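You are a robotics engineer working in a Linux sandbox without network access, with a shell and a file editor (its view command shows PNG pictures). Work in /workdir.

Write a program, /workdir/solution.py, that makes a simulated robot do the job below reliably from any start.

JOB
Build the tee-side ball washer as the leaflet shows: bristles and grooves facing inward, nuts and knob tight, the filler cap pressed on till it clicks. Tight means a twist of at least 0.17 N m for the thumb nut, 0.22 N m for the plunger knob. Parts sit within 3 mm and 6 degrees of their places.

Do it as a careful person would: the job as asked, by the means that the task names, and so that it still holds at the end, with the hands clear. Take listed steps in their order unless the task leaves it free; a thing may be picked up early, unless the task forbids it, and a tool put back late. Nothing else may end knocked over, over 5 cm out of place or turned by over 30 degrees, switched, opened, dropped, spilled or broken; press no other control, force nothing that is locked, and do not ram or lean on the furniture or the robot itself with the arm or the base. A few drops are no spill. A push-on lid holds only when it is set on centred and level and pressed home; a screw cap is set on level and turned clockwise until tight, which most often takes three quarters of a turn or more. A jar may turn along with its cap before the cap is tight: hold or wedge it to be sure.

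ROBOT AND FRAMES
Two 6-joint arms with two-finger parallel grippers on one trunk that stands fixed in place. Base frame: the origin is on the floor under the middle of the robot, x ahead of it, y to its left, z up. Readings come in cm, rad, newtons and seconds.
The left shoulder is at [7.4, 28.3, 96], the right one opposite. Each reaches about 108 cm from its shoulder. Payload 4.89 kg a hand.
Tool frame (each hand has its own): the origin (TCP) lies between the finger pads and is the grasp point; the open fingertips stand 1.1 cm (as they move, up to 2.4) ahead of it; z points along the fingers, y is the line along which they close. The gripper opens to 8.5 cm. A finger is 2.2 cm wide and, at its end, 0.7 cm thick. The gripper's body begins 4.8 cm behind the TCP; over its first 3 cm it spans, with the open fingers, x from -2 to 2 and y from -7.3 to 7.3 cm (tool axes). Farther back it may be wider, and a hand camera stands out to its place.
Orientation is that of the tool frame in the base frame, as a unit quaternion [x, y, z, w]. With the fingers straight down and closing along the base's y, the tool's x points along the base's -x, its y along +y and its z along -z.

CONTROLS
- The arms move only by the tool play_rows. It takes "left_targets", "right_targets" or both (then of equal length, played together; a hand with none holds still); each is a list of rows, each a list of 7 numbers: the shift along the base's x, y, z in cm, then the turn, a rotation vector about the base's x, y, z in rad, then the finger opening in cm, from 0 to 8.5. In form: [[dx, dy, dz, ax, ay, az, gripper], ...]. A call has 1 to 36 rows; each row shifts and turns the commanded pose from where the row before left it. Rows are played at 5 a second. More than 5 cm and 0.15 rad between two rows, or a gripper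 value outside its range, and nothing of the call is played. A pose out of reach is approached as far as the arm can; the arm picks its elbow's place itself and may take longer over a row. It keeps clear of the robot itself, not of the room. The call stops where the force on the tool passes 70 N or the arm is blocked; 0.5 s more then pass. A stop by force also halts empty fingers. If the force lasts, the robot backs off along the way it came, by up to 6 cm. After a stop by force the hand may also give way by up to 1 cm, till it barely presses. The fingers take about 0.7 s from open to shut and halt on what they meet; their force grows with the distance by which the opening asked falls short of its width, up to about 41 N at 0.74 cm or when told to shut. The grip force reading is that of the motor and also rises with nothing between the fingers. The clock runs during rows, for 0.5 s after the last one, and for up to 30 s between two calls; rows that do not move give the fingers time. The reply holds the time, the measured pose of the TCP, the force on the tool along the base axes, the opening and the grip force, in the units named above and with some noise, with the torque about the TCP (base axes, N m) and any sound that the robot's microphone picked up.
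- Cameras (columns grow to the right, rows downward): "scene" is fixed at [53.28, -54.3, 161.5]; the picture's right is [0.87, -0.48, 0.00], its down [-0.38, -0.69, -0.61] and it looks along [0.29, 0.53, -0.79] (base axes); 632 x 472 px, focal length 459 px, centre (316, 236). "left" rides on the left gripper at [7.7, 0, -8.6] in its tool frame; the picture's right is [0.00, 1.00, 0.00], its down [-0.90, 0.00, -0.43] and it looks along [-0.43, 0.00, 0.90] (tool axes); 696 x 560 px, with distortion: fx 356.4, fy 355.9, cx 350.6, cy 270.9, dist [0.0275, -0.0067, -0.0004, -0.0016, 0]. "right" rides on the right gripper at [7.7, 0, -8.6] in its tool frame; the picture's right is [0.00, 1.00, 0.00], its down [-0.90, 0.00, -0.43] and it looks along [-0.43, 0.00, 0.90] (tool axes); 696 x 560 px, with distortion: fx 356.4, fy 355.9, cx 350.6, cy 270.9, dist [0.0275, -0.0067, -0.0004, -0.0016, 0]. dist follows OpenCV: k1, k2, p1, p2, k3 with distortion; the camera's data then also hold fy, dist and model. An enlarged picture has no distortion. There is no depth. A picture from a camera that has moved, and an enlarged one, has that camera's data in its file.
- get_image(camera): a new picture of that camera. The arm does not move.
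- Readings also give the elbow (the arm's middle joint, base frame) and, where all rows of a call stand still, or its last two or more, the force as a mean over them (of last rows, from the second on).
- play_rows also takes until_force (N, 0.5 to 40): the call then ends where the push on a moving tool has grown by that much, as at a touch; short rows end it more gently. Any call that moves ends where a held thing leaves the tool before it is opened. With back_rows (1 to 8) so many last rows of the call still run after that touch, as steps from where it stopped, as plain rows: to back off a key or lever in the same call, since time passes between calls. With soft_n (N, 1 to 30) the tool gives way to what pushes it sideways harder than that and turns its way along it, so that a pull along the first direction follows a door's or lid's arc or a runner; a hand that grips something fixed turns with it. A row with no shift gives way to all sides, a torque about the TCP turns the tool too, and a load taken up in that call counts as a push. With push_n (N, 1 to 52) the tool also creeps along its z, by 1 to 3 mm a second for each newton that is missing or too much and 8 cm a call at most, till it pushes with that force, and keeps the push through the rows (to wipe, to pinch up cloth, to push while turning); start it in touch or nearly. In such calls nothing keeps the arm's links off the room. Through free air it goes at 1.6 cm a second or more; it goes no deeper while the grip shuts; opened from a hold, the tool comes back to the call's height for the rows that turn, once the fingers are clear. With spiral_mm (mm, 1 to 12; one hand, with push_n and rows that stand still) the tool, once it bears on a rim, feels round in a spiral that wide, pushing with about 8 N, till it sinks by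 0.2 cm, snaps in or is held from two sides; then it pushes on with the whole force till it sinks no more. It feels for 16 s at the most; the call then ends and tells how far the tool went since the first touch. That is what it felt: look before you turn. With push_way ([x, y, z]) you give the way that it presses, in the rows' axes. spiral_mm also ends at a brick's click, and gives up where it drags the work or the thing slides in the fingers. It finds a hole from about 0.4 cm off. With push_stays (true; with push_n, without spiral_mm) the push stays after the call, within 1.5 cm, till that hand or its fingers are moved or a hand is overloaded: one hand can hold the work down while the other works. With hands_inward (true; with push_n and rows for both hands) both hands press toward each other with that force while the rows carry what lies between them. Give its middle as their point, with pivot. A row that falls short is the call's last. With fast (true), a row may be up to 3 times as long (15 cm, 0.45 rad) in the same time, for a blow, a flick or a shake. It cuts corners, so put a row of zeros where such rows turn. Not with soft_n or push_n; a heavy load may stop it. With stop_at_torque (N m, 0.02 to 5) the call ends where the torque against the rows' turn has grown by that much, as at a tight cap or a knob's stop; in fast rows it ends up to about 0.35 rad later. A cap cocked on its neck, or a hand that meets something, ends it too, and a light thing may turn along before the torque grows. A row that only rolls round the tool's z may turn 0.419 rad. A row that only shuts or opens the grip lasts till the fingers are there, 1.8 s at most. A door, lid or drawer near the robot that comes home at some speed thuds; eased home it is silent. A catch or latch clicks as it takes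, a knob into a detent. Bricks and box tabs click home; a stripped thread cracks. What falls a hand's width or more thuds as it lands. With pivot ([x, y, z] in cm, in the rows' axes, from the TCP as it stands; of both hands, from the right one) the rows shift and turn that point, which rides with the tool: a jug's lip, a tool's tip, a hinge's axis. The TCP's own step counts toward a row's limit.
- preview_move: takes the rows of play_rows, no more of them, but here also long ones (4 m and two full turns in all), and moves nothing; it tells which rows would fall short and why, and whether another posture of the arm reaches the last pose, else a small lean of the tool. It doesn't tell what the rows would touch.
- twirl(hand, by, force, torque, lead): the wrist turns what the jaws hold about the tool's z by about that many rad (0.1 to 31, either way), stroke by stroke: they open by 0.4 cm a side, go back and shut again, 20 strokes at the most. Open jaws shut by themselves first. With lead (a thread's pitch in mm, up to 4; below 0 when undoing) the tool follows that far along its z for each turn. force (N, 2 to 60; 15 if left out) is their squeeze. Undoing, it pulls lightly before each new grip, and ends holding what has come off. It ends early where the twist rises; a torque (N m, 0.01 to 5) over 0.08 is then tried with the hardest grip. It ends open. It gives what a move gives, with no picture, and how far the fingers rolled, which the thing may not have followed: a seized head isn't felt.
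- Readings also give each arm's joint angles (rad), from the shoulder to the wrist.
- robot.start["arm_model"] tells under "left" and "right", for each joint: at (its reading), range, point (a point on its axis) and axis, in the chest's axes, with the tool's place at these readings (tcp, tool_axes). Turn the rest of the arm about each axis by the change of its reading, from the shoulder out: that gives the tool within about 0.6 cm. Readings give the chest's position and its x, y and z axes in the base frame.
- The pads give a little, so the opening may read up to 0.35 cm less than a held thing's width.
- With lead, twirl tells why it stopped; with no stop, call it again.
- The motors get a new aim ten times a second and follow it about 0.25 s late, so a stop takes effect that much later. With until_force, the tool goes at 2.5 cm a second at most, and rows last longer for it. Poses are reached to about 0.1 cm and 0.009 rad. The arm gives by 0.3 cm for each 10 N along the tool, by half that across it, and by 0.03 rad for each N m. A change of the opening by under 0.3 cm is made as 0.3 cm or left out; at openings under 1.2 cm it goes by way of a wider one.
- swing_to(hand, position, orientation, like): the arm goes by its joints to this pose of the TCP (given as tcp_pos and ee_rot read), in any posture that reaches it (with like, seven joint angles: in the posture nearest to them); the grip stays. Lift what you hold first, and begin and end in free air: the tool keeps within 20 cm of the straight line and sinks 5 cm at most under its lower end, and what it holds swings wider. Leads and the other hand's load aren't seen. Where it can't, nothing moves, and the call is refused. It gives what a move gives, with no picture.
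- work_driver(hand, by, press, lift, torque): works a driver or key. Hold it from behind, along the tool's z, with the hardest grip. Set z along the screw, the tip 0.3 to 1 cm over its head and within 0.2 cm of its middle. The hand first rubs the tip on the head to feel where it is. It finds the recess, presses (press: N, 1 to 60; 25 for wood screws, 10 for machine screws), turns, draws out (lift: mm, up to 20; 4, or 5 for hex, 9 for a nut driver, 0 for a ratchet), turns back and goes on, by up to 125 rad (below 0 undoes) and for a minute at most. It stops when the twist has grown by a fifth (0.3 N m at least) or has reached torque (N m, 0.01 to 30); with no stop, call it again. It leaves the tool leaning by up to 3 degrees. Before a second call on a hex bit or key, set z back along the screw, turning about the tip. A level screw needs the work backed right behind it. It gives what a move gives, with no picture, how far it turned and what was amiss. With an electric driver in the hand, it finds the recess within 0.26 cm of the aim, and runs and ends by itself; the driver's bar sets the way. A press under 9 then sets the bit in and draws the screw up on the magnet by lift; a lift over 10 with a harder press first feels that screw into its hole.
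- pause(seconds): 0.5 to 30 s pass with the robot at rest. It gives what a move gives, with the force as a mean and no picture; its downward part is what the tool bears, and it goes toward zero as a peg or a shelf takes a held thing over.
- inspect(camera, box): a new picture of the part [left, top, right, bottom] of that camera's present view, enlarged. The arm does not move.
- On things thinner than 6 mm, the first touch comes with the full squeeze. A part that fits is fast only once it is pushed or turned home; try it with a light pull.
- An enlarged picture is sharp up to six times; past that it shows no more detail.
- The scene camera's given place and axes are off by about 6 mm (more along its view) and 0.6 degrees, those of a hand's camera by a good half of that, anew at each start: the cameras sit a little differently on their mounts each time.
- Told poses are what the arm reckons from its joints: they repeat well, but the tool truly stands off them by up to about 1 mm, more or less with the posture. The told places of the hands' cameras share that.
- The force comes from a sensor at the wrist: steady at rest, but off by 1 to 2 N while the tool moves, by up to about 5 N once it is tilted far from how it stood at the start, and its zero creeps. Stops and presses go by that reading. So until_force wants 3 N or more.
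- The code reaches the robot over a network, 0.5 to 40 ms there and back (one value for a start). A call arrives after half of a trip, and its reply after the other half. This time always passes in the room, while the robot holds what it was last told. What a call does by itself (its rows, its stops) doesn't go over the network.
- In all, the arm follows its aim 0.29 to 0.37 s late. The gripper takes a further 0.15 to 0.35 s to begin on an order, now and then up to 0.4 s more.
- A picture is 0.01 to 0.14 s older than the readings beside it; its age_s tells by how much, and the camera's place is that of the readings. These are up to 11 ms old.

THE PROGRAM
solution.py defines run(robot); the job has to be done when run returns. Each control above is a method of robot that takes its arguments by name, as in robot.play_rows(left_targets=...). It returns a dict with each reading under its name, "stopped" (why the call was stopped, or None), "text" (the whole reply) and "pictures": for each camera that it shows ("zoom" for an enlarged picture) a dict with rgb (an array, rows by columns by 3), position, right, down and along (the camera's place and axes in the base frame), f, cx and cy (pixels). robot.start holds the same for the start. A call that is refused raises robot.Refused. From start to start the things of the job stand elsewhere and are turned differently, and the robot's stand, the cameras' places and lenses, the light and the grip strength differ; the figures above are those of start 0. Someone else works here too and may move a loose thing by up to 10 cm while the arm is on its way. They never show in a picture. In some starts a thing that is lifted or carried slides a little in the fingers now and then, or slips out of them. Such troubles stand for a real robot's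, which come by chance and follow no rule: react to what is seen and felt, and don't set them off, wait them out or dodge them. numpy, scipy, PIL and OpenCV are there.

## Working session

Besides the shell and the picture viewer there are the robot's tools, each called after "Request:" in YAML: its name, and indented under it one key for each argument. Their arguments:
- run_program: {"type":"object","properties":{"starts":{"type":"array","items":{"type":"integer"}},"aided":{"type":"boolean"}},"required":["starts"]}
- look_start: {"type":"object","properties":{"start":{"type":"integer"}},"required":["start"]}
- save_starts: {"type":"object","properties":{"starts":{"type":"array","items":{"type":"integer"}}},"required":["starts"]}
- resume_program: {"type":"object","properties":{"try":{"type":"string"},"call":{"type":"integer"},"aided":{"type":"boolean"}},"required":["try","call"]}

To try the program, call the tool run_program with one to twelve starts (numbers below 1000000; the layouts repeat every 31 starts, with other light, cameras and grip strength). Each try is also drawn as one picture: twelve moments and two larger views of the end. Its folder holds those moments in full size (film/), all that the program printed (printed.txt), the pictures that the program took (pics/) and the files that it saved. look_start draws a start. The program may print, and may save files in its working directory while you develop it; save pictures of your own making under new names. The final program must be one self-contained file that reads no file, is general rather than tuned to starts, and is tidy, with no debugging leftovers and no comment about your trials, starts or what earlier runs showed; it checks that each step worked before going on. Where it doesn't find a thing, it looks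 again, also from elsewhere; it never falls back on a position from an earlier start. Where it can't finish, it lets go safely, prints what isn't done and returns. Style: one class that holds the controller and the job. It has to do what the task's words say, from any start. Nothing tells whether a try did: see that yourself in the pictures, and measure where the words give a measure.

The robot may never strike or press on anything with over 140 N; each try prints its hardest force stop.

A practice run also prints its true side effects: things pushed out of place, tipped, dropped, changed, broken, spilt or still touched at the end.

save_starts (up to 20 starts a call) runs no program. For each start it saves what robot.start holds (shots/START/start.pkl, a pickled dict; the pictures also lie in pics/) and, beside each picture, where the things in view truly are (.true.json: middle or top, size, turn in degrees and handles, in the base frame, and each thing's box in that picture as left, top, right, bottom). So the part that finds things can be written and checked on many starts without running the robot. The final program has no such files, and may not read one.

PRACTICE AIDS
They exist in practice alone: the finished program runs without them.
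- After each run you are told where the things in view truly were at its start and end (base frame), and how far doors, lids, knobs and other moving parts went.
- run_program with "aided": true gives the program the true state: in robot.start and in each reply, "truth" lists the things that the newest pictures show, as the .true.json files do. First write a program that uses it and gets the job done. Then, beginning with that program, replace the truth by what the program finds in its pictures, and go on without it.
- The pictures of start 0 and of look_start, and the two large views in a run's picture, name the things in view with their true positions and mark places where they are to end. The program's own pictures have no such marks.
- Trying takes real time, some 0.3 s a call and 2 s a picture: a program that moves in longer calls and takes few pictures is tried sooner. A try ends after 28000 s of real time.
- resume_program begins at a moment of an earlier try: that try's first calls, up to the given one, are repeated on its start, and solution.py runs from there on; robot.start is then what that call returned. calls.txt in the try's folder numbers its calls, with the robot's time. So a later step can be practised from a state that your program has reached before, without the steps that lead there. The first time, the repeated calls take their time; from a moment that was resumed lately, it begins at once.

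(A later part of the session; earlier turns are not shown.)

```bash
cd /workdir; cat src/d_arm.py src/e_plan.py
```

```text
# ---------------------------------------------------------------- arm and gripper

CAMERA = frame((7.6, 0, -8.7), (-0.43, 0, 0.903), (-0.903, 0, -0.43))      # in the tool frame
TOOL_LENGTH, WRIST_LINK, SIDE_STEP = 24.2, 10.0, 13.4
STRETCH, ROLL = 80.6, 2.97                      # limits of shoulder-to-wrist distance and last joint
WIDE = 8.5


def posture(hand, at, z):
    """The wrist of an arm whose tool stands at a place and points along z."""
    wrist = at - TOOL_LENGTH * z
    d = wrist - hand.base
    heading = np.arctan2(d[1], d[0]) + hand.side * np.arcsin(min(1, SIDE_STEP / np.hypot(d[0], d[1])))
    ahead = np.array([np.cos(heading), np.sin(heading), 0])
    link = unit(np.cross(z, np.cross(Z, ahead)))
    heel = wrist - WRIST_LINK * link
    stretch = np.hypot((heel - hand.base) @ ahead, heel[2] - hand.base[2])
    return Record(wrist=wrist, heel=heel, link=link, ahead=ahead, stretch=stretch)


def roll_of(hand, T):
    link = posture(hand, T[:3, 3], T[:3, 2]).link
    return float(np.arctan2(np.cross(-link, T[:3, 0]) @ T[:3, 2], -link @ T[:3, 0]))


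def rolled(hand, at, z, roll):
    """The tool pose at which the last joint stands at roll."""
    link = posture(hand, at, z).link
    return frame(at, z, np.sin(roll) * link - np.cos(roll) * np.cross(z, link))


def reaches(hand, T, spare=0.0):
    return (24 < posture(hand, T[:3, 3], T[:3, 2]).stretch < STRETCH - spare
            and abs(roll_of(hand, T)) < ROLL - 0.03 * spare and T[2, 2] < -0.3)


def fingertip(opening):
    """How far the fingertips stand ahead of the TCP."""
    return float(np.sqrt(5.75 ** 2 - (3.7 - (WIDE - opening) / 2) ** 2) - 3.3)


def gripper_boxes(opening):
    """Rows of x, y and z ranges in the tool frame, and the room that each box wants."""
    tip, inner = fingertip(opening), opening / 2
    rows = [(-2.0, 2.0, -7.3, 7.3, -11.0, -7.0, 0.4), (-2.0, 2.0, -3.8, 3.8, -7.0, -5.2, 0.3),
            (-4.2, 4.2, -4.2, 4.2, -20.0, -10.8, 0.5), (2.0, 10.3, -1.8, 1.8, -12.0, -8.6, 0.5),
            (-5.7, -2.0, -2.5, 2.5, -12.4, -8.7, 0.5)]
    for x, thick, back, front, room in ((1.1, 0.7, tip - 0.6, tip, 0), (1.1, 1.3, tip - 4.3, tip - 0.6, 0),
                                        (1.9, 3.2, -7.0, tip - 4.0, 0.2)):
        rows += [(-x, x, inner, inner + thick, back, front, room), (-x, x, -inner - thick, -inner, back, front, room)]
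    rows = np.array(rows)
    low, high = rows[:, 0:6:2], rows[:, 1:6:2]
    signs = np.array([(x, y, z) for x in (-1, 1) for y in (-1, 1) for z in (-1, 1)])
    middle, half = (low + high) / 2, (high - low) / 2
    return Record(middle=middle, half=half, room=rows[:, 6], corners=middle[:, None] + half[:, None] * signs)


def box_distance(points, middle, half):
    if not len(points):
        return 99.0
    out = abs(points - middle) - half
    return float((np.linalg.norm(out.clip(0), axis=1) + out.max(1).clip(None, 0)).min())


def clearance(hand, T, boxes, cloud, enough=3.0):
    """The room between the hand and the cloud, and between the hand and the bench."""
    corners = apply(T, boxes.corners)
    arm = posture(hand, T[:3, 3], T[:3, 2])
    joints = np.array([arm.wrist, arm.heel])
    over_bench = min((corners[..., 2].min(1) - boxes.room).min(), joints[:, 2].min() - 8) - BENCH
    high = cloud[cloud[:, 2] > joints[:, 2].min() - 8 - enough]
    room = min([enough] + [box_distance(high, joint, 0) - 8 for joint in joints])
    low, top = corners.min((0, 1)) - enough, corners.max((0, 1)) + enough
    cloud = cloud[cloud[:, 2] > low[2]]
    local = apply(inverse(T), cloud[((cloud > low) & (cloud < top)).all(1)])
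    for middle, half, wanted in zip(boxes.middle, boxes.half, boxes.room):
        near = local[abs(local[:, 2] - middle[2]) < half[2] + enough]
        room = min(room, box_distance(near, middle, half) - wanted)
    return room, over_bench


def load_clearance(kind, T, cloud, enough=3.0):
    """The room around a carried thing, the bench included."""
    shape = MODELS[kind]
    bottom = apply(T, shape.corners)[:, 2].min()
    near = apply(inverse(T), cloud[cloud[:, 2] > bottom - enough])
    return min(enough, bottom - BENCH, box_distance(near, shape.middle, shape.half))


def glide(hand, A, B, step=4.6, turn=0.14):
    """Poses from A to B, slower at both ends, with the last joint going the direct way."""
    roll_a, roll_b = roll_of(hand, A), roll_of(hand, B)
    lean = swing(A[:3, 2], B[:3, 2])

    def between(s):
        z = pose(turn=lean * s)[:3, :3] @ A[:3, 2]
        return rolled(hand, A[:3, 3] + s * (B[:3, 3] - A[:3, 3]), z, roll_a + s * (roll_b - roll_a))

    probes = [between(s) for s in np.linspace(0, 1, 9)]
    fastest = 8 * max(np.linalg.norm(turn_between(a, b)) for a, b in zip(probes, probes[1:]))
    count = int(np.ceil(max(np.linalg.norm(B[:3, 3] - A[:3, 3]) / step, fastest / turn) - 0.02))
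    if count <= 0:
        return []
    return [between(s) for s in (np.arange(count) + 0.5) / count] + [B]


def line(A, B, step=1.0, turn=0.1):
    """Evenly spaced poses along the straight way from A to B."""
    shift, rotation = B[:3, 3] - A[:3, 3], turn_between(A, B)
    count = max(1, int(np.ceil(max(np.linalg.norm(shift) / step, np.linalg.norm(rotation) / turn))))
    return [shifted(turned(A, rotation * s, A[:3, 3]), shift * s) for s in np.arange(1, count + 1) / count]


def drawn_in(hand, T):
    """The pose, moved toward the shoulder as far as needed to be within reach."""
    at, z, roll = T[:3, 3].copy(), T[:3, 2], roll_of(hand, T)
    for _ in range(40):
        arm = posture(hand, at, z)
        if arm.stretch < STRETCH:
            break
        at -= 0.7 * arm.ahead
    return rolled(hand, at, z, roll)


# ---------------------------------------------------------------- grasps

def grasps(kind, T):
    """Tool poses that take a thing from above or aslant, each with its grip and a cost."""
    part, R = PARTS[kind], T[:3, :3]
    for hold in part.grips:
        at, tip = apply(T, hold.at), fingertip(hold.width)
        across = [R @ hold.across]
        if part.round:
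            first = unit(np.cross(Z, R[:, 2])) if 3 < angle(R[:, 2], Z) < 177 else R[:, 1]
            across = [pose(turn=R[:, 2] * a)[:3, :3] @ first for a in np.radians(np.arange(0, 180, 15))]
        for y in across:
            if abs(y[2]) > 0.5:
                continue
            down = unit(y * y[2] - Z)
            square = [z for z in (R[:, 2], -R[:, 2]) if z[2] < -0.5 and abs(z @ y) < 0.1]
            slants = [pose(turn=y * a)[:3, :3] @ down for a in np.radians(np.arange(-64, 65, 8))]
            for z in square + [z for z in slants if all(angle(z, other) > 4 for other in square)]:
                G = frame(at, z, y)
                slope, steep = G[2, 0], -z[2]
                height = at[2] - BENCH - 0.07 - abs(y[2]) * (hold.width / 2 + 1.4)
                asides = [0.0]
                if abs(slope) > 0.2:
                    asides.append(np.sign(slope) * max(0.0, 1.1 - min(height, 1.0) / (abs(slope) + steep)))
                for aside in set(asides):
                    deepest = min(hold.depth, (height - 1.1 * abs(slope) + aside * slope) / steep)
                    for depth in (deepest, deepest - 0.1, deepest - 0.25, deepest - 0.45):
                        if depth < min(0.3 * hold.depth, 0.3):
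                            break
                        tool = shifted(G, z * (depth - tip) + G[:3, 0] * aside)
                        cost = hold.cost + angle(z, -Z) / 20 + 2 * (1 - depth / hold.depth) + 0.5 * abs(aside)
                        for half_turn in (0, 180):
                            yield Record(tool=tool @ level(0, 0, 0, half_turn), hold=hold, cost=cost, aside=aside)


def forms(kind, T, step=15):
    """The poses that count as the same as T."""
    part, middle = PARTS[kind], MODELS[kind].middle
    if part.round:
        return [T @ level(0, 0, 0, degrees) for degrees in range(0, 360, step)]
    return [T] + [T @ turned(np.eye(4), turn, middle) for turn in part.alike]


def gripped(kind, T, hold):
    """A thing's pose in the tool frame once the pads have centred and squared it."""
    at, across = apply(T, hold.at), T[:3, :3] @ hold.across
    if PARTS[kind].round:
        across = unit(Y - T[:3, 2] * T[1, 2])
    return shifted(turned(T, swing(across, Y * np.sign(across[1])), at), -Y * at[1])


def set_down_attitudes(kind, T, across):
    """The attitudes in which a held thing can be set down, each with a cost: upright is best."""
    part, axis = PARTS[kind], T[:3, 2]
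    ups = [(rest[2, :3], 0.0) for rest in part.rests[:1]] if part.lean < 50 else []
    ups += [(-up, cost) for up, cost in ups if any(abs(turn[2]) < 0.1 for turn in part.alike)]
    if part.round:
        sideways = unit(np.cross(across, axis))
        sideways = T[:3, :3].T @ sideways * np.sign(sideways[2] + 1e-6)
        rise = part.rests[1][2, 2]
        ups.append((sideways * np.sqrt(1 - rise ** 2) + Z * rise, 6.0 if axis[2] < -0.5 else 12.0))
    ups.append((T[2, :3] if part.lean >= 50 or axis[2] < -0.9 else None, 14.0))
    for up, cost in ups:
        if up is not None:
            yield turned(T, swing(T[:3, :3] @ up, Z), T[:3, 3]), cost


def jaw_room(hand, T, width, cloud, margins=(2.0, 1.2, 0.7)):
    """The best opening for fingers that stand around a thing, and what the lack of room costs; None if too tight."""
    best = None
    for margin in margins:
        opening = min(WIDE, width + margin)
        room, over_bench = clearance(hand, T, gripper_boxes(opening), cloud, 1.0)
        cost = 6 * max(0.0, 0.5 - room) + 0.4 * (margins[0] - margin)
        if room > 0.1 and over_bench > 0.04 and (best is None or cost < best.cost):
            best = Record(opening=opening, cost=cost)
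        if room > 0.5:
            break
    return best


def picks(hands, thing, cloud, further_cost):
    """The best way to take a thing; further_cost plans what follows a grasp, within a budget."""
    best, rise = None, 5.0 if thing.state == 'racked' else 2.5
    for grasp in sorted(grasps(thing.kind, thing.pose), key=lambda grasp: grasp.cost):
        if best and grasp.cost > best.cost - 0.3:
            break
        G = grasp.tool
        for hand in hands:
            if all(reaches(hand, T, 0.4) for T in (G, shifted(G, Z * rise), shifted(G, -5 * G[:3, 2]))):
                in_hand = gripped(thing.kind, inverse(G) @ thing.pose, grasp.hold)
                cost = grasp.cost + 0.15 * abs(roll_of(hand, G))
                further = further_cost(hand, in_hand, grasp, best.cost - 0.1 - cost if best else 99)
                jaws = further and jaw_room(hand, G, grasp.hold.width, cloud)
                if jaws and (best is None or cost + further.cost + jaws.cost < best.cost):
                    best = Record(hand=hand, tool=G, hold=grasp.hold, opening=jaws.opening, rise=rise,
                                  cost=cost + further.cost + jaws.cost, then=further)
    return best


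def placing(hand, kind, in_hand, hold, seat, cloud, budget=99):
    """The best way to put a held part on its seat: the part's pose, and the height at which to let go."""
    part, best = PARTS[kind], None
    above = BENCH + part.entry - seat[2, 3] + 2.5
    for form in forms(kind, seat):
        P = form @ inverse(in_hand)
        lean = angle(P[:3, 2], -Z)
        if lean > part.lean + 4:
            continue
        cost = lean / 12 + 0.3 * abs(roll_of(hand, P))
        if cost > budget or not reaches(hand, shifted(P, Z * above), 0.2):
            continue
        for height in np.arange(0, part.drop + 0.01, 0.25):
            jaws = jaw_room(hand, shifted(P, Z * height), hold.width, cloud, (0.7,))
            if jaws and cost + jaws.cost + height < budget:
                budget = cost + jaws.cost + height
                best = Record(seat=form, height=height, cost=budget)
            if cost + height > budget - 0.25:
                break
    return best


def parking(hand, kind, in_hand, hold, T, spots, cloud, budget=99):
    """The best way to set a held thing, now at T, down on one of the spots."""
    best = None
    for attitude, attitude_cost in set_down_attitudes(kind, T, (T @ inverse(in_hand))[:3, 1]):
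        P = resting(kind, attitude, hand.base) @ inverse(in_hand)
        lift = max(0.0, 0.08 - clearance(hand, P, gripper_boxes(hold.width), cloud[:0])[1])
        if P[2, 2] > -0.35 or lift > 1.0:
            continue
        rests = [resting(kind, level(0, 0, 0, degrees) @ attitude, np.zeros(2)) for degrees in range(0, 360, 30)]
        for spot, spot_cost in spots:
            least = attitude_cost + spot_cost + 4 * lift
            if least > budget - 0.2:
                break
            if np.linalg.norm(spot - hand.base[:2]) > 89 + 20 * np.hypot(*P[:2, 2]):
                continue
            for rest in (shifted(rest, (*spot, 0)) for rest in rests):
                tool = shifted(rest, Z * lift) @ inverse(in_hand)
                cost = least + 0.2 * abs(roll_of(hand, tool))
                if cost < budget and reaches(hand, shifted(tool, Z * 5), 1.0):
                    jaws = jaw_room(hand, tool, hold.width, cloud, (1.2,))
                    if jaws and jaws.cost < 0.5:
                        best, budget = Record(rest=rest, lift=lift, cost=cost), cost
    return best


def footprint(T, to, margin):
    """The part of the bench that the tub sweeps when it is drawn to a place, with a margin at that end."""
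    start, end = (apply(T, ring(oblong(7.5 + m, 6.0 + m, 1.0 + m), 0))[:, :2] for m in (0.6, margin))
    way = to - T[:2, 3]
    cells = place_cell(np.r_[start + unit(way) * 1.2, end + way])[:, ::-1]
    return cv2.fillConvexPoly(np.zeros(CELLS, np.uint8), cv2.convexHull(cells.astype(np.int32)), 1) > 0
```

```bash
cd /workdir; cat src/m_core.py
```

```text
class Washer:
    """The controller and the job."""

    def __init__(self, robot):
        self.robot = robot
        self.reading = robot.start
        chest = pose(robot.start['chest position'], np.array(robot.start['chest axes'], float).T)
        self.hands = []
        for name, side in (('left', 1), ('right', -1)):
            lens = robot.start['pictures'][name]
            self.hands.append(Record(
                name=name, side=side, base=apply(chest, robot.start['arm_model'][name]['point'][0]),
                opening=WIDE, held=None, mount=Record(error=np.eye(4), bench=None), f=lens['f'],
                centre=np.array([lens['cx'], lens['cy']]), size=np.array(np.shape(lens['rgb'])[1::-1])))
        self.left, self.right = self.hands
        self.things = []                        # each with a kind, a pose and a state
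        self.tub = None
        self.bench = Record(top=np.ones(CELLS, bool), cloud=np.zeros((0, 3)))
        self.misses = []                        # places where a close look found nothing
        self.surveys = 0

    # ------------------------------------------------------------ moving

    def read(self, hand, what):
        return np.array(self.reading[f'{hand.name}_{what}'], float)

    def tool(self, hand):
        return pose(self.read(hand, 'tcp_pos'), Rotation.from_quat(self.read(hand, 'ee_rot')).as_matrix())

    def rows(self, hand, poses):
        poses = [self.tool(hand), *poses]
        return [[*map(float, b[:3, 3] - a[:3, 3]), *map(float, turn_between(a, b)), float(hand.opening)]
                for a, b in zip(poses, poses[1:])]

    def send(self, rows, **options):
        """Plays the rows of one or both hands; tells why they stopped, or None."""
        count = max(map(len, rows.values()))
        rows = {f'{name}_targets': r + [[0] * 6 + r[-1][6:]] * (count - len(r)) for name, r in rows.items()}
        for first in range(0, count, 36):
            self.reading = self.robot.play_rows(**{k: r[first:first + 36] for k, r in rows.items()}, **options)
            if self.reading['stopped']:
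                return self.reading['stopped']
        return None

    def play(self, hand, poses, opening=None, **options):
        if opening is not None:
            hand.opening = float(np.clip(opening, 0, WIDE))
        return self.send({hand.name: self.rows(hand, poses or [self.tool(hand)])}, **options)

    def move(self, hand, poses, opening=None, **options):
        """Plays a move that has to run to its end."""
        stopped = self.play(hand, poses, opening, **options)
        if stopped:
            raise RuntimeError(stopped)

    def cloud(self, without=()):
        """Points on everything that stands on the bench."""
        return np.concatenate([self.bench.cloud] + [apply(thing.pose, MODELS[thing.kind].cloud)
                                                    for thing in self.others(*without)])

    def others(self, *without):
        return [thing for thing in self.things if thing.state != 'held' and not any(thing is w for w in without)]

    def room(self, hand, T, boxes, cloud):
        """The room that the hand and its load have at a pose."""
        room = min(clearance(hand, T, boxes, cloud))
        if hand.held:
            room = min(room, load_clearance(hand.held.kind, T @ hand.held.in_hand, cloud))
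        return room

    def route(self, hand, goal, opening):
        """Poses that lead to a goal over everything that stands in the way."""
        start, cloud = self.tool(hand), self.cloud()
        boxes = gripper_boxes(hand.held.hold.width if hand.held else max(opening, hand.opening))
        ends = [(T[:3, 3], self.room(hand, T, boxes, cloud)) for T in (start, goal)]

        def free(T):
            wanted = min([2.2] + [room - 0.15 + 0.25 * np.linalg.norm(T[:2, 3] - at[:2]) for at, room in ends])
            return reaches(hand, T, -0.5) and self.room(hand, T, boxes, cloud) >= wanted

        for height in [0, *np.arange(min(start[2, 3], goal[2, 3]) + 3, 124, 3.0)]:
            corners = [start, *(drawn_in(hand, shifted(T, Z * (height - T[2, 3])))
                                for T in (start, goal) if T[2, 3] < height), goal]
            legs = list(zip(corners, corners[1:]))
            if all(free(T) for a, b in legs for T in glide(hand, a, b, 2.0, 0.12)[:-1]):
                return [T for a, b in legs for T in glide(hand, a, b)]
        raise RuntimeError(f'the {hand.name} hand has no free way')

    def travel(self, hand, goal, opening=None):
        """Takes a hand to a pose, once the other one is out of its way."""
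        other = self.right if hand is self.left else self.left
        if self.tool(other)[1, 3] * other.side < 44 or self.tool(other)[0, 3] > 56:
            self.park(other)
        self.go(hand, goal, opening)

    def go(self, hand, goal, opening=None):
        opening = hand.opening if opening is None else opening
        self.move(hand, self.route(hand, goal, opening) + [goal], opening)
        if np.linalg.norm(self.tool(hand)[:3, 3] - goal[:3, 3]) > 1.0:
            raise RuntimeError(f'the {hand.name} hand fell short')

    def park(self, hand):
        roll = np.clip(roll_of(hand, self.tool(hand)), -2.0, 2.0)
        self.go(hand, rolled(hand, np.array([46.0, 47.0 * hand.side, 108.0]), -Z, roll))

    # ------------------------------------------------------------ looking

    def look(self, hand, at=None, radius=None):
        """A picture without distortion: of the whole view, or enlarged around a place."""
        T, half = self.tool(hand), hand.size / 2
        middle = half
        if at is not None:
            q = apply(inverse(T @ CAMERA), at)
            half = half * np.clip(hand.f * radius * np.linalg.norm(q) / max(q[2], 1) ** 2 / half[1], 1 / 6, 1)
            middle = np.clip(q[:2] / max(q[2], 1) * hand.f + hand.centre, half, hand.size - half)
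        box = [int(round(v)) for v in (*(middle - half), *(middle + half))]
        view = make_view(self.robot.inspect(camera=hand.name, box=box)['pictures']['zoom'], hand.mount)
        fingers = gripper_boxes(float(self.read(hand, 'opening'))).corners[5:]
        view.hidden = [([convex(corners) for corners in fingers], T, 0.06)]
        return view

    def viewpoint(self, hand, at, distance, unlike=(), roll=None, slant=0.0, without=()):
        """A tool pose from which the camera sees a place, from another side than the given eyes."""
        now, cloud, boxes = self.tool(hand), self.cloud(), gripper_boxes(WIDE)
        wish, keen = (roll_of(hand, now), 0.8) if roll is None else (roll, 5.0)
        outward = unit((at - hand.base) * (1, 1, 0))
        options = []
        for lean in np.radians((0, 16, 32, 46, 58, -16)):
            z = unit(outward * np.sin(lean) - Z * np.cos(lean) + slant * np.cross(Z, outward))
            for turn in (np.clip(wish, -2.8, 2.8), *np.linspace(-2.8, 2.8, 9)):
                R = rolled(hand, at - z * 10, z, turn)[:3, :3]
                for aside in (0, -0.38, 0.38):
                    ray = R @ unit(np.array([-0.25, aside, 1]))
                    for far in (1, 1.35, 1.8):
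                        T = pose(at - ray * distance * far - R @ CAMERA[:3, 3], R)
                        alike = sum(max(0, 36 - angle(ray, at - eye)) / 4 for eye in unlike)
                        options.append(((angle(ray, -Z) / 25) ** 2 + keen * abs(turn - wish) + alike + 4 * (far - 1)
                                        + abs(lean) + np.linalg.norm(T[:3, 3] - now[:3, 3]) / 40, T))
        bodies = [(MODELS[o.kind].solids, o.pose, 0.8) for o in self.others(*without) if o.state != 'loose']
        usable = []
        for _, T in sorted(options, key=lambda option: option[0]):
            if reaches(hand, T, 1.0) and T[2, 3] > BENCH + 8 and min(clearance(hand, T, boxes, cloud)) > 2.2:
                if not screened(at[None] + Z, (T @ CAMERA)[:3, 3], bodies)[0]:
                    return T
                usable.append(T)
        if not usable:
            raise RuntimeError(f'the {hand.name} camera cannot get near enough')
        return usable[0]

    def close_views(self, hand, at, radius, count=2, without=()):
        views = []
        for _ in range(count):
            eyes = [view.told[:3, 3] for view in views]
            self.travel(hand, self.viewpoint(hand, at, 17 + 0.7 * radius, eyes, without=without), WIDE)
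            views.append(self.look(hand, at, radius))
        return views

    def wide_views(self):
        """Four pictures of the whole bench; each further survey takes them from elsewhere."""
        x, slant, shift = ((69, 0.05, 0), (66, 0.12, -6), (73, 0.0, 6))[self.surveys % 3]
        self.surveys += 1
        views = []
        for places in ((44, -16), (15, -45)):
            rows = {}
            for hand, y in zip(self.hands, places):
                goal = frame((x, y + shift, 121), (slant, 0, -1), Y)
                way, hand.opening = self.route(hand, goal, WIDE), WIDE
                rows[hand.name] = self.rows(hand, way + [goal])
            self.send(rows)
            views += [self.look(hand) for hand in self.hands]
        for k, hand in enumerate(self.hands):
            hand.mount.bench = np.mean([bench_colour(view) for view in views[k::2]], 0)
        return views

    def add(self, kind, T, state):
        self.things.append(Record(kind=kind, pose=T, state=state))
        return self.things[-1]

    def standing(self, views, kind, others=(), least=0.4):
        """The pose of the tub or the brush block, which stand level on the bench; None if it isn't seen."""
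        shape, starts = MODELS[kind], []
        turns = [level(0, 0, 0, degrees) for degrees in range(0, 360 // len(PARTS[kind].twins), 5)]
        for _, T in sightings(views, kind, self.bench.top, others)[:2]:
            starts += silhouette_search(views, kind, apply(T, shape.middle), 4.0, turns, [BENCH + shape.middle[2]],
                                        others)
        chosen = []
        for _, T in sorted(starts, key=lambda start: -start[0]):
            if len(chosen) < 4 and all(apart(kind, T, other) > 18 or np.linalg.norm(T[:3, 3] - other[:3, 3]) > 3
                                       for other in chosen):
                chosen.append(T)
        results = [fit(views, kind, T @ pose(turn=twin), ON_BENCH, (1.0, 0.8, 0.6, 0.4, 0.3, 0.2), others)
                   for T in chosen for twin in PARTS[kind].twins]
        best = max(results, key=lambda result: result.evidence, default=None)
        return best.pose if best and best.found > least else None

    def set_tub(self, T):
        for thing in self.things:
            if thing.state == 'fitted':
                thing.pose = T @ inverse(self.tub.pose) @ thing.pose
        self.tub.pose = T

    def calibrate(self, hand):
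        """Finds how the hand's camera truly sits, from views of the tub all round."""
        at, views = apply(self.tub.pose, (0, 0, FLANGE + 0.5)), []
        for distance, roll, slant in ((21, -2.4, 0), (30, -1.2, 0.5), (21, 0, -0.5), (30, 1.2, 0.5), (21, 2.4, 0)):
            eyes = [view.told[:3, 3] for view in views[-1:]]
            self.travel(hand, self.viewpoint(hand, at, distance, eyes, roll, slant * hand.side, [self.tub]), WIDE)
            views.append(self.look(hand, at, 9.5))
        start, results = self.standing(views, 'tub', self.others(self.tub), 0), []
        for twin in () if start is None else PARTS['tub'].twins:
            hand.mount.error, before = hand.mount.error.copy(), hand.mount.error
            results.append(fit(views, 'tub', start @ pose(turn=twin), ON_BENCH,
                               (1.0, 0.7, 0.5, 0.35, 0.25, 0.15, 0.1, 0.07, 0.05, 0.04, 0.04),
                               self.others(self.tub), mount=hand.mount))
            results[-1].error, hand.mount.error = hand.mount.error, before
        best = max(results, key=lambda result: result.found, default=None)
        if best is None or best.found < 0.6:
            raise RuntimeError('the tub does not show clearly')
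        hand.mount.error = best.error
        self.set_tub(best.pose)
        return best

    def take_stock(self, views):
        """Finds the loose parts in the wide views."""
        self.things = [thing for thing in self.things if thing.state != 'loose']
        self.bench = surroundings(views, self.others())
        area = morph(self.bench.top, cv2.MORPH_ERODE, 1.0)
        for kind in ('cover', 'gasket', 'paddle', 'strip', 'rail', 'knob', 'bumper', 'cap', 'nut'):
            wanted = sum(k == kind for k, _ in STEPS) - sum(thing.kind == kind for thing in self.things)
            if wanted <= 0:
                continue
            ranked, others = [], self.others()
            for score, T in sightings(views, kind, area, others)[:wanted + 2]:
                result = recognise(views, kind, T, 0.8, others, quick=True)
                at = apply(T, MODELS[kind].middle)
                score -= 0.2 * sum(k == kind and np.linalg.norm((at - p)[:2]) < 1.5 for k, p in self.misses)
                ranked.append((score + 0.5 * result.overlap, result.pose) if result else (score, T))
            for score, T in sorted(ranked, key=lambda item: -item[0])[:wanted]:
                if score > 0.25:
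                    self.add(kind, T, 'loose')

    def nearer_hand(self, at):
        return min(self.hands, key=lambda hand: np.linalg.norm((at - hand.base)[:2]) - 6 * (hand is self.right))

    def locate(self, thing):
        """Measures a loose thing from near by; tells whether it is there."""
        shape = MODELS[thing.kind]
        at = apply(thing.pose, shape.middle)
        views = self.close_views(self.nearer_hand(at), at, shape.radius + 2.5, without=[thing])
        result = recognise(views, thing.kind, thing.pose, 1.6, self.others(thing))
        if result:
            thing.pose = result.pose
        return result

    def find(self, kind):
        """A thing of this kind that is still to be fitted, with its pose measured."""
        for _ in range(4):
            for thing in [t for t in self.things if t.kind == kind and t.state in ('racked', 'loose')]:
                if thing.state == 'racked' or self.locate(thing):
                    return thing
                self.misses.append((kind, apply(thing.pose, MODELS[kind].middle)))
                self.things = [other for other in self.things if other is not thing]
            self.take_stock(self.wide_views())
        raise RuntimeError(f'the {PARTS[kind].name} is not to be seen')

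    def get_bearings(self):
        """Finds the tub and the brush block, sets the cameras right and finds the other parts."""
        for _ in range(3):
            views = self.wide_views()
            tub = self.standing(views, 'tub')
            rack = None if tub is None else self.standing(views, 'rack', [Record(kind='tub', pose=tub)])
            if rack is not None:
                break
        else:
            raise RuntimeError('the tub or the brush block is not to be seen')
        self.tub = self.add('tub', tub, 'standing')
        block = self.add('rack', rack, 'standing')
        self.bench = surroundings(views, self.others())
        for hand in self.hands[::-1]:
            self.calibrate(hand)
        at = apply(rack, (0, 0, 9))
        close = self.close_views(self.nearer_hand(at), at, 14, without=[block])
        rack = fit(close, 'rack', rack, ON_BENCH, (0.8, 0.6, 0.4, 0.3, 0.2, 0.12), [self.tub]).pose
        block.kind, block.pose = 'block', rack
        for kind, T in RACKED:
            self.add(kind, rack @ T, 'racked')
        self.take_stock(views)
```

```bash
cd /workdir; cat src/n_job.py
```

```text
    # ------------------------------------------------------------ taking and setting down

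    def grip_holds(self, hand):
        return -0.6 < self.read(hand, 'opening') - hand.held.hold.width < 0.3

    def take(self, thing, pick):
        """Looks once more from just above a thing, grips it and lifts it."""
        hand, shape, name = pick.hand, MODELS[thing.kind], PARTS[thing.kind].name
        top = apply(thing.pose, shape.corners)[:, 2].max()
        back = np.clip(top - pick.tool[2, 3] + 3.5, 3.5, 6.0)
        self.travel(hand, shifted(pick.tool, -back * pick.tool[:3, 2]), pick.opening)
        view = self.look(hand, apply(thing.pose, shape.middle), shape.radius + 1.0)
        seen = fit([view], thing.kind, thing.pose, (0.15, 0.15, 0.02, 0.015, 0.015, 0.04), FINE, self.others(thing))
        if seen.found < 0.55:
            raise RuntimeError(f'the {name} is not where it was')
        goal, thing.pose = seen.pose @ inverse(thing.pose) @ pick.tool, seen.pose
        near = shifted(goal, -1.0 * goal[:3, 2])
        self.move(hand, line(self.tool(hand), near, 0.5) + line(near, goal, 0.35) + [goal], until_force=7)
        self.aim(hand, goal)
        self.move(hand, [], 0)
        thing.in_hand = gripped(thing.kind, inverse(self.tool(hand)) @ thing.pose, pick.hold)
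        thing.hold, thing.state, hand.held = pick.hold, 'held', thing
        if not self.grip_holds(hand):
            raise RuntimeError(f'the fingers have no good hold of the {name}')
        self.move(hand, line(self.tool(hand), shifted(self.tool(hand), Z * pick.rise), 1.0))

    def aim(self, hand, goal, point=(0, 0, 0), within=0.055):
        """Brings a point of the tool frame to its place as closely as the arm can."""
        for _ in range(3):
            T = self.tool(hand)
            off = apply(goal, point) - apply(T, point)
            if np.linalg.norm(turn_between(T, goal)) > 0.012:
                self.move(hand, line(T, goal) + [goal])
            elif abs(off).max() > within:
                self.move(hand, [shifted(T, off)] * 2)
            else:
                break

    def measure_load(self, hand):
        """Finds how the held thing sits between the pads."""
        thing, T = hand.held, self.tool(hand)
        shape, start = MODELS[thing.kind], T @ thing.in_hand
        view = self.look(hand, apply(start, shape.middle), shape.radius + 0.8)
        pivot = apply(start, thing.hold.at)

        def attempt(guess, spread, reaches):
            return fit([view], thing.kind, guess, spread, reaches, self.others(), T[:3, :3], pivot)

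        best = attempt(start, (0.15, 0.1, 0.05, 0.012, 0.04, 0.015), FINE)
        if best.found < 0.88:
            for along, ahead, tip in [(x, z, t) for x in (0, -0.6, 0.6) for z in (0, 0.6) for t in (0, -0.15, 0.15)]:
                guess = shifted(turned(start, T[:3, 1] * tip, pivot), T[:3, :3] @ (along, 0, ahead))
                other = attempt(guess, (0.4, 0.1, 0.3, 0.015, 0.12, 0.015), (0.6, 0.4) + FINE)
                best = other if other.found > best.found + 0.08 else best
        if best.found < 0.45 or not self.grip_holds(hand):
            raise RuntimeError(f'the {PARTS[thing.kind].name} does not sit well in the hand')
        thing.in_hand = inverse(T) @ best.pose

    def let_go(self, hand, state, margin, back=3.0):
        """Opens the fingers a little and draws them off the thing."""
        thing, T = hand.held, self.tool(hand)
        thing.pose, thing.state, hand.held = T @ thing.in_hand, state, None
        self.play(hand, [], thing.hold.width + margin)
        self.move(hand, line(self.tool(hand), shifted(self.tool(hand), -back * T[:3, 2]), 1.0))

    def free_spots(self, thing, keep_free=None):
        """Clear places on the bench within easy reach, each with a cost, the best first."""
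        radius, taken = np.hypot(*np.sort(MODELS[thing.kind].half)[1:]), np.zeros(CELLS, bool)
        taken[tuple(place_cell(self.cloud([thing])).T)] = True
        if keep_free is not None:
            taken |= keep_free
        room, inside = (CELL * cv2.distanceTransform(mask.astype(np.uint8), cv2.DIST_L2, 5)
                        for mask in (~taken, self.bench.top))
        cells = np.argwhere((room > radius + 1.2) & (inside > radius + 3))
        cells = cells[(cells % 8 == 0).all(1)]
        places, where = cell_place(cells), tuple(cells.T)
        cost = 0.4 * (radius + 5 - room[where]).clip(0) + 0.3 * (radius + 7 - inside[where]).clip(0)
        cost += 0.3 * (radius + 17 - np.linalg.norm(places - self.tub.pose[:2, 3], axis=1)).clip(0)
        cost += 0.06 * np.linalg.norm(places - thing.pose[:2, 3], axis=1)
        workers = [hand for hand in self.hands if self.works_at(hand, self.tub.pose[:2, 3])] or self.hands
        cost += np.min([np.linalg.norm(places - hand.base[:2], axis=1) - 85 for hand in workers], 0).clip(0)
        spots = []
        for k in np.argsort(cost):
            if len(spots) < 40 and all(np.linalg.norm(places[k] - place) > 4 for place, _ in spots):
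                spots.append((places[k], cost[k]))
        return spots

    def set_down(self, hand, keep_free=None):
        """Sets the held thing down on a clear place, upright if the grip allows it."""
        thing = hand.held
        thing.pose = self.tool(hand) @ thing.in_hand
        way = parking(hand, thing.kind, thing.in_hand, thing.hold, thing.pose, self.free_spots(thing, keep_free),
                      self.cloud())
        if way is None:
            raise RuntimeError(f'there is no place to set the {PARTS[thing.kind].name} down')
        goal = shifted(way.rest, Z * way.lift) @ inverse(thing.in_hand)
        self.travel(hand, shifted(goal, Z * 2.0))
        near = shifted(goal, Z * 0.6)
        self.play(hand, line(self.tool(hand), near, 0.5) + line(near, goal, 0.1), until_force=3)
        self.let_go(hand, 'loose', 1.2, 4.0)
        thing.pose = way.rest

    def bring_near(self, thing, keep_free=None):
        """Moves a thing to where it is easier to take, and turns it nearer to upright."""
        spots, cloud, rest = self.free_spots(thing, keep_free), self.cloud(), self.cloud([thing])
        pick = picks(self.hands, thing, cloud, lambda hand, in_hand, grasp, budget:
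                     parking(hand, thing.kind, in_hand, grasp.hold, thing.pose, spots, rest, budget))
        if pick is None:
            raise RuntimeError(f'neither hand can take the {PARTS[thing.kind].name}')
        self.take(thing, pick)
        self.measure_load(pick.hand)
        self.set_down(pick.hand, keep_free)

    # ------------------------------------------------------------ the tub

    def works_at(self, hand, place):
        return np.linalg.norm(place - hand.base[:2]) < 81

    def best_stand(self):
        """The best place for the tub within the arms' reach, and the loose things in its way."""
        here, best = self.tub.pose[:2, 3], None
        loose = [thing for thing in self.things if thing.state == 'loose']
        fixed = tuple(place_cell(self.cloud([self.tub, *loose])).T)
        cells = [tuple(place_cell(apply(thing.pose, MODELS[thing.kind].cloud)).T) for thing in loose]
        top = morph(self.bench.top, cv2.MORPH_ERODE, 3.0)
        for place in [here, *(np.array((x, y)) for x in np.arange(66, 88, 1.5) for y in np.arange(-12, 28, 1.5))]:
            far = [max(0.0, np.linalg.norm(place - hand.base[:2]) - 80) for hand in self.hands]
            cost = 3 * far[0] + min(1.5 * far[1], 7.0)
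            if place is not here:
                cost += 2.5 + 0.08 * np.linalg.norm(place - here)
            if (far[0] > 1 and place is not here) or (best and cost > best.cost):
                continue
            in_way = []
            if place is not here:
                swept = footprint(self.tub.pose, place, 1.5)
                if swept[fixed].any() or (swept & ~top).any():
                    continue
                swept = footprint(self.tub.pose, place, 3.5)
                in_way = [thing for thing, where in zip(loose, cells) if swept[where].any()]
                cost += 1.5 * len(in_way) + swept[fixed].any()
            if best is None or cost < best.cost:
                best = Record(place=place, in_way=in_way, cost=cost)
        return best

    def draw_tub(self, place):
        """Pinches a wall of the tub and slides it over the bench."""
        hand, T, way = self.left, self.tub.pose, np.r_[place - self.tub.pose[:2, 3], 0]
        cloud, options = self.cloud([self.tub]), []
        for side in (1, -1):
            for lean in (0, -10, 10, -20, 20, -28, 28):
                for facing in (1, -1):
                    z = pose(turn=Y * np.radians(lean))[:3, :3] @ -Z
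                    G = T @ frame(np.array([0, side * 3.93, FLANGE - 0.8]) - 0.3 * z, z, facing * Y)
                    poses = [G, shifted(G, way), shifted(G, -5 * G[:3, 2])]
                    if all(reaches(hand, P, 0.3) and clearance(hand, P, gripper_boxes(4.6), cloud)[0] > 1 for P in poses):
                        options.append((abs(lean) / 5 - side * T[:3, 1] @ unit(way) + abs(roll_of(hand, G)) / 4, G))
        if not options:
            raise RuntimeError('the tub is out of reach')
        G = min(options, key=lambda option: option[0])[1]
        self.travel(hand, shifted(G, -7 * G[:3, 2]), 4.6)
        G = self.measure(hand, self.tub) @ inverse(T) @ G
        self.move(hand, line(self.tool(hand), G, 0.5), until_force=8)
        self.move(hand, [], 0)
        stopped = self.play(hand, line(self.tool(hand), shifted(self.tool(hand), way), 0.5), until_force=25)
        self.set_tub(shifted(self.tub.pose, (self.tool(hand)[:3, 3] - G[:3, 3]) * (1, 1, 0)))
        self.play(hand, [], 4.6)
        self.move(hand, line(self.tool(hand), shifted(self.tool(hand), -6 * G[:3, 2]), 1.0))
        self.calibrate(hand)
        if stopped:
            raise RuntimeError('the tub did not slide freely')

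    def measure(self, hand, thing):
        """The present pose of the tub or of a fitted part, as this hand's camera sees it."""
        shape, others = MODELS[thing.kind], self.others(thing)
        if hand.held:
            others.append(Record(kind=hand.held.kind, pose=self.tool(hand) @ hand.held.in_hand))
        view = self.look(hand, apply(thing.pose, shape.middle + Z * 0.6 * shape.half), shape.half[0] + 2.5)
        seen = fit([view], thing.kind, thing.pose, (0.3, 0.3, 0.04, 0.002, 0.002, 0.03), (0.4,) + FINE, others)
        if seen.found < 0.55:
            raise RuntimeError(f'the {PARTS[thing.kind].name} is not where it was')
        if thing is self.tub:
            top = apply(seen.pose, Z * FLANGE)
            self.set_tub(level(top[0], top[1], BENCH, yaw_of(seen.pose)))
        return seen.pose

    def bring_tub_near(self):
        for _ in range(8):
            stand = self.best_stand()
            if np.linalg.norm(stand.place - self.tub.pose[:2, 3]) < 1.0:
                return
            if stand.in_way:
                thing = stand.in_way[0]
                if self.locate(thing):
                    self.bring_near(thing, footprint(self.tub.pose, stand.place, 6.0))
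                else:
                    self.take_stock(self.wide_views())
            else:
                self.draw_tub(stand.place)

    # ------------------------------------------------------------ fitting

    def fetch(self, kind, seat):
        """Takes a part in a grip with which it can be put on its seat; tells with which hand."""
        for _ in range(6):
            thing = self.find(kind)
            cloud, rest = self.cloud(), self.cloud([thing])
            pick = picks(self.hands, thing, cloud, lambda hand, in_hand, grasp, budget:
                         None if PARTS[kind].round and grasp.aside else
                         placing(hand, kind, in_hand, grasp.hold, self.tub.pose @ seat, rest, budget))
            if pick:
                self.take(thing, pick)
                return pick.hand
            self.bring_near(thing)
        raise RuntimeError(f'no grip is found for the {PARTS[kind].name}')

    def line_up(self, hand, seat):
        """Brings the held part over its seat; tells its pose when seated and the height at which to let go."""
        thing, part = hand.held, PARTS[hand.held.kind]
        rise = part.entry - seat[2, 3]

        def plan(tub):
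            way = placing(hand, thing.kind, thing.in_hand, thing.hold, tub @ seat, self.cloud())
            if way is None:
                raise RuntimeError(f'the {part.name} cannot be put in as it is held')
            return way

        self.measure_load(hand)
        hover = shifted(plan(self.tub.pose).seat, Z * (rise + 2.5)) @ inverse(thing.in_hand)
        aside = apply(thing.in_hand, MODELS[thing.kind].corners)[:, 0].max() * (part.lean < 50)
        top = max(0.0, apply(self.tub.pose, (0, 0, 0))[2] + self.height() + 1.5 - BENCH - part.entry - 2.5)
        self.travel(hand, drawn_in(hand, shifted(hover, Z * top - aside * unit(hover[:3, 0] * (1, 1, 0)))))
        self.measure_load(hand)
        way = plan(self.measure(hand, self.tub))
        self.go(hand, shifted(way.seat, Z * (rise + 0.5)) @ inverse(thing.in_hand))
        return way

    def height(self):
        """The height of the washer as it stands."""
        return max(apply(thing.pose, MODELS[thing.kind].corners)[:, 2].max() for thing in self.things
                   if thing.state == 'fitted' or thing is self.tub) - BENCH

    def slip_on(self, hand, way, depth):
        """Lowers the held part into its slot or on to its stud, trying around the aim if it bears on the rim."""
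        thing, part = hand.held, PARTS[hand.held.kind]
        rise = BENCH + part.entry - way.seat[2, 3]
        foot = thing.in_hand[:3, 3]
        if way.seat[2, 2] < 0:
            foot = apply(thing.in_hand, 2 * MODELS[thing.kind].middle)
        offsets = sorted(((x, y) for x in range(-3, 4) for y in range(-3, 4)), key=lambda p: np.hypot(*p))[:9]
        for offset in offsets:
            home = shifted(way.seat, way.seat[:3, :2] @ offset * 0.085) @ inverse(thing.in_hand)
            self.aim(hand, shifted(home, Z * (rise + 0.4)), foot)
            start = self.tool(hand)
            if not self.play(hand, line(start, shifted(start, -Z * (0.4 + depth)), 0.1), until_force=5):
                return
            self.move(hand, [start])
        raise RuntimeError(f'the {part.name} does not go on')
```

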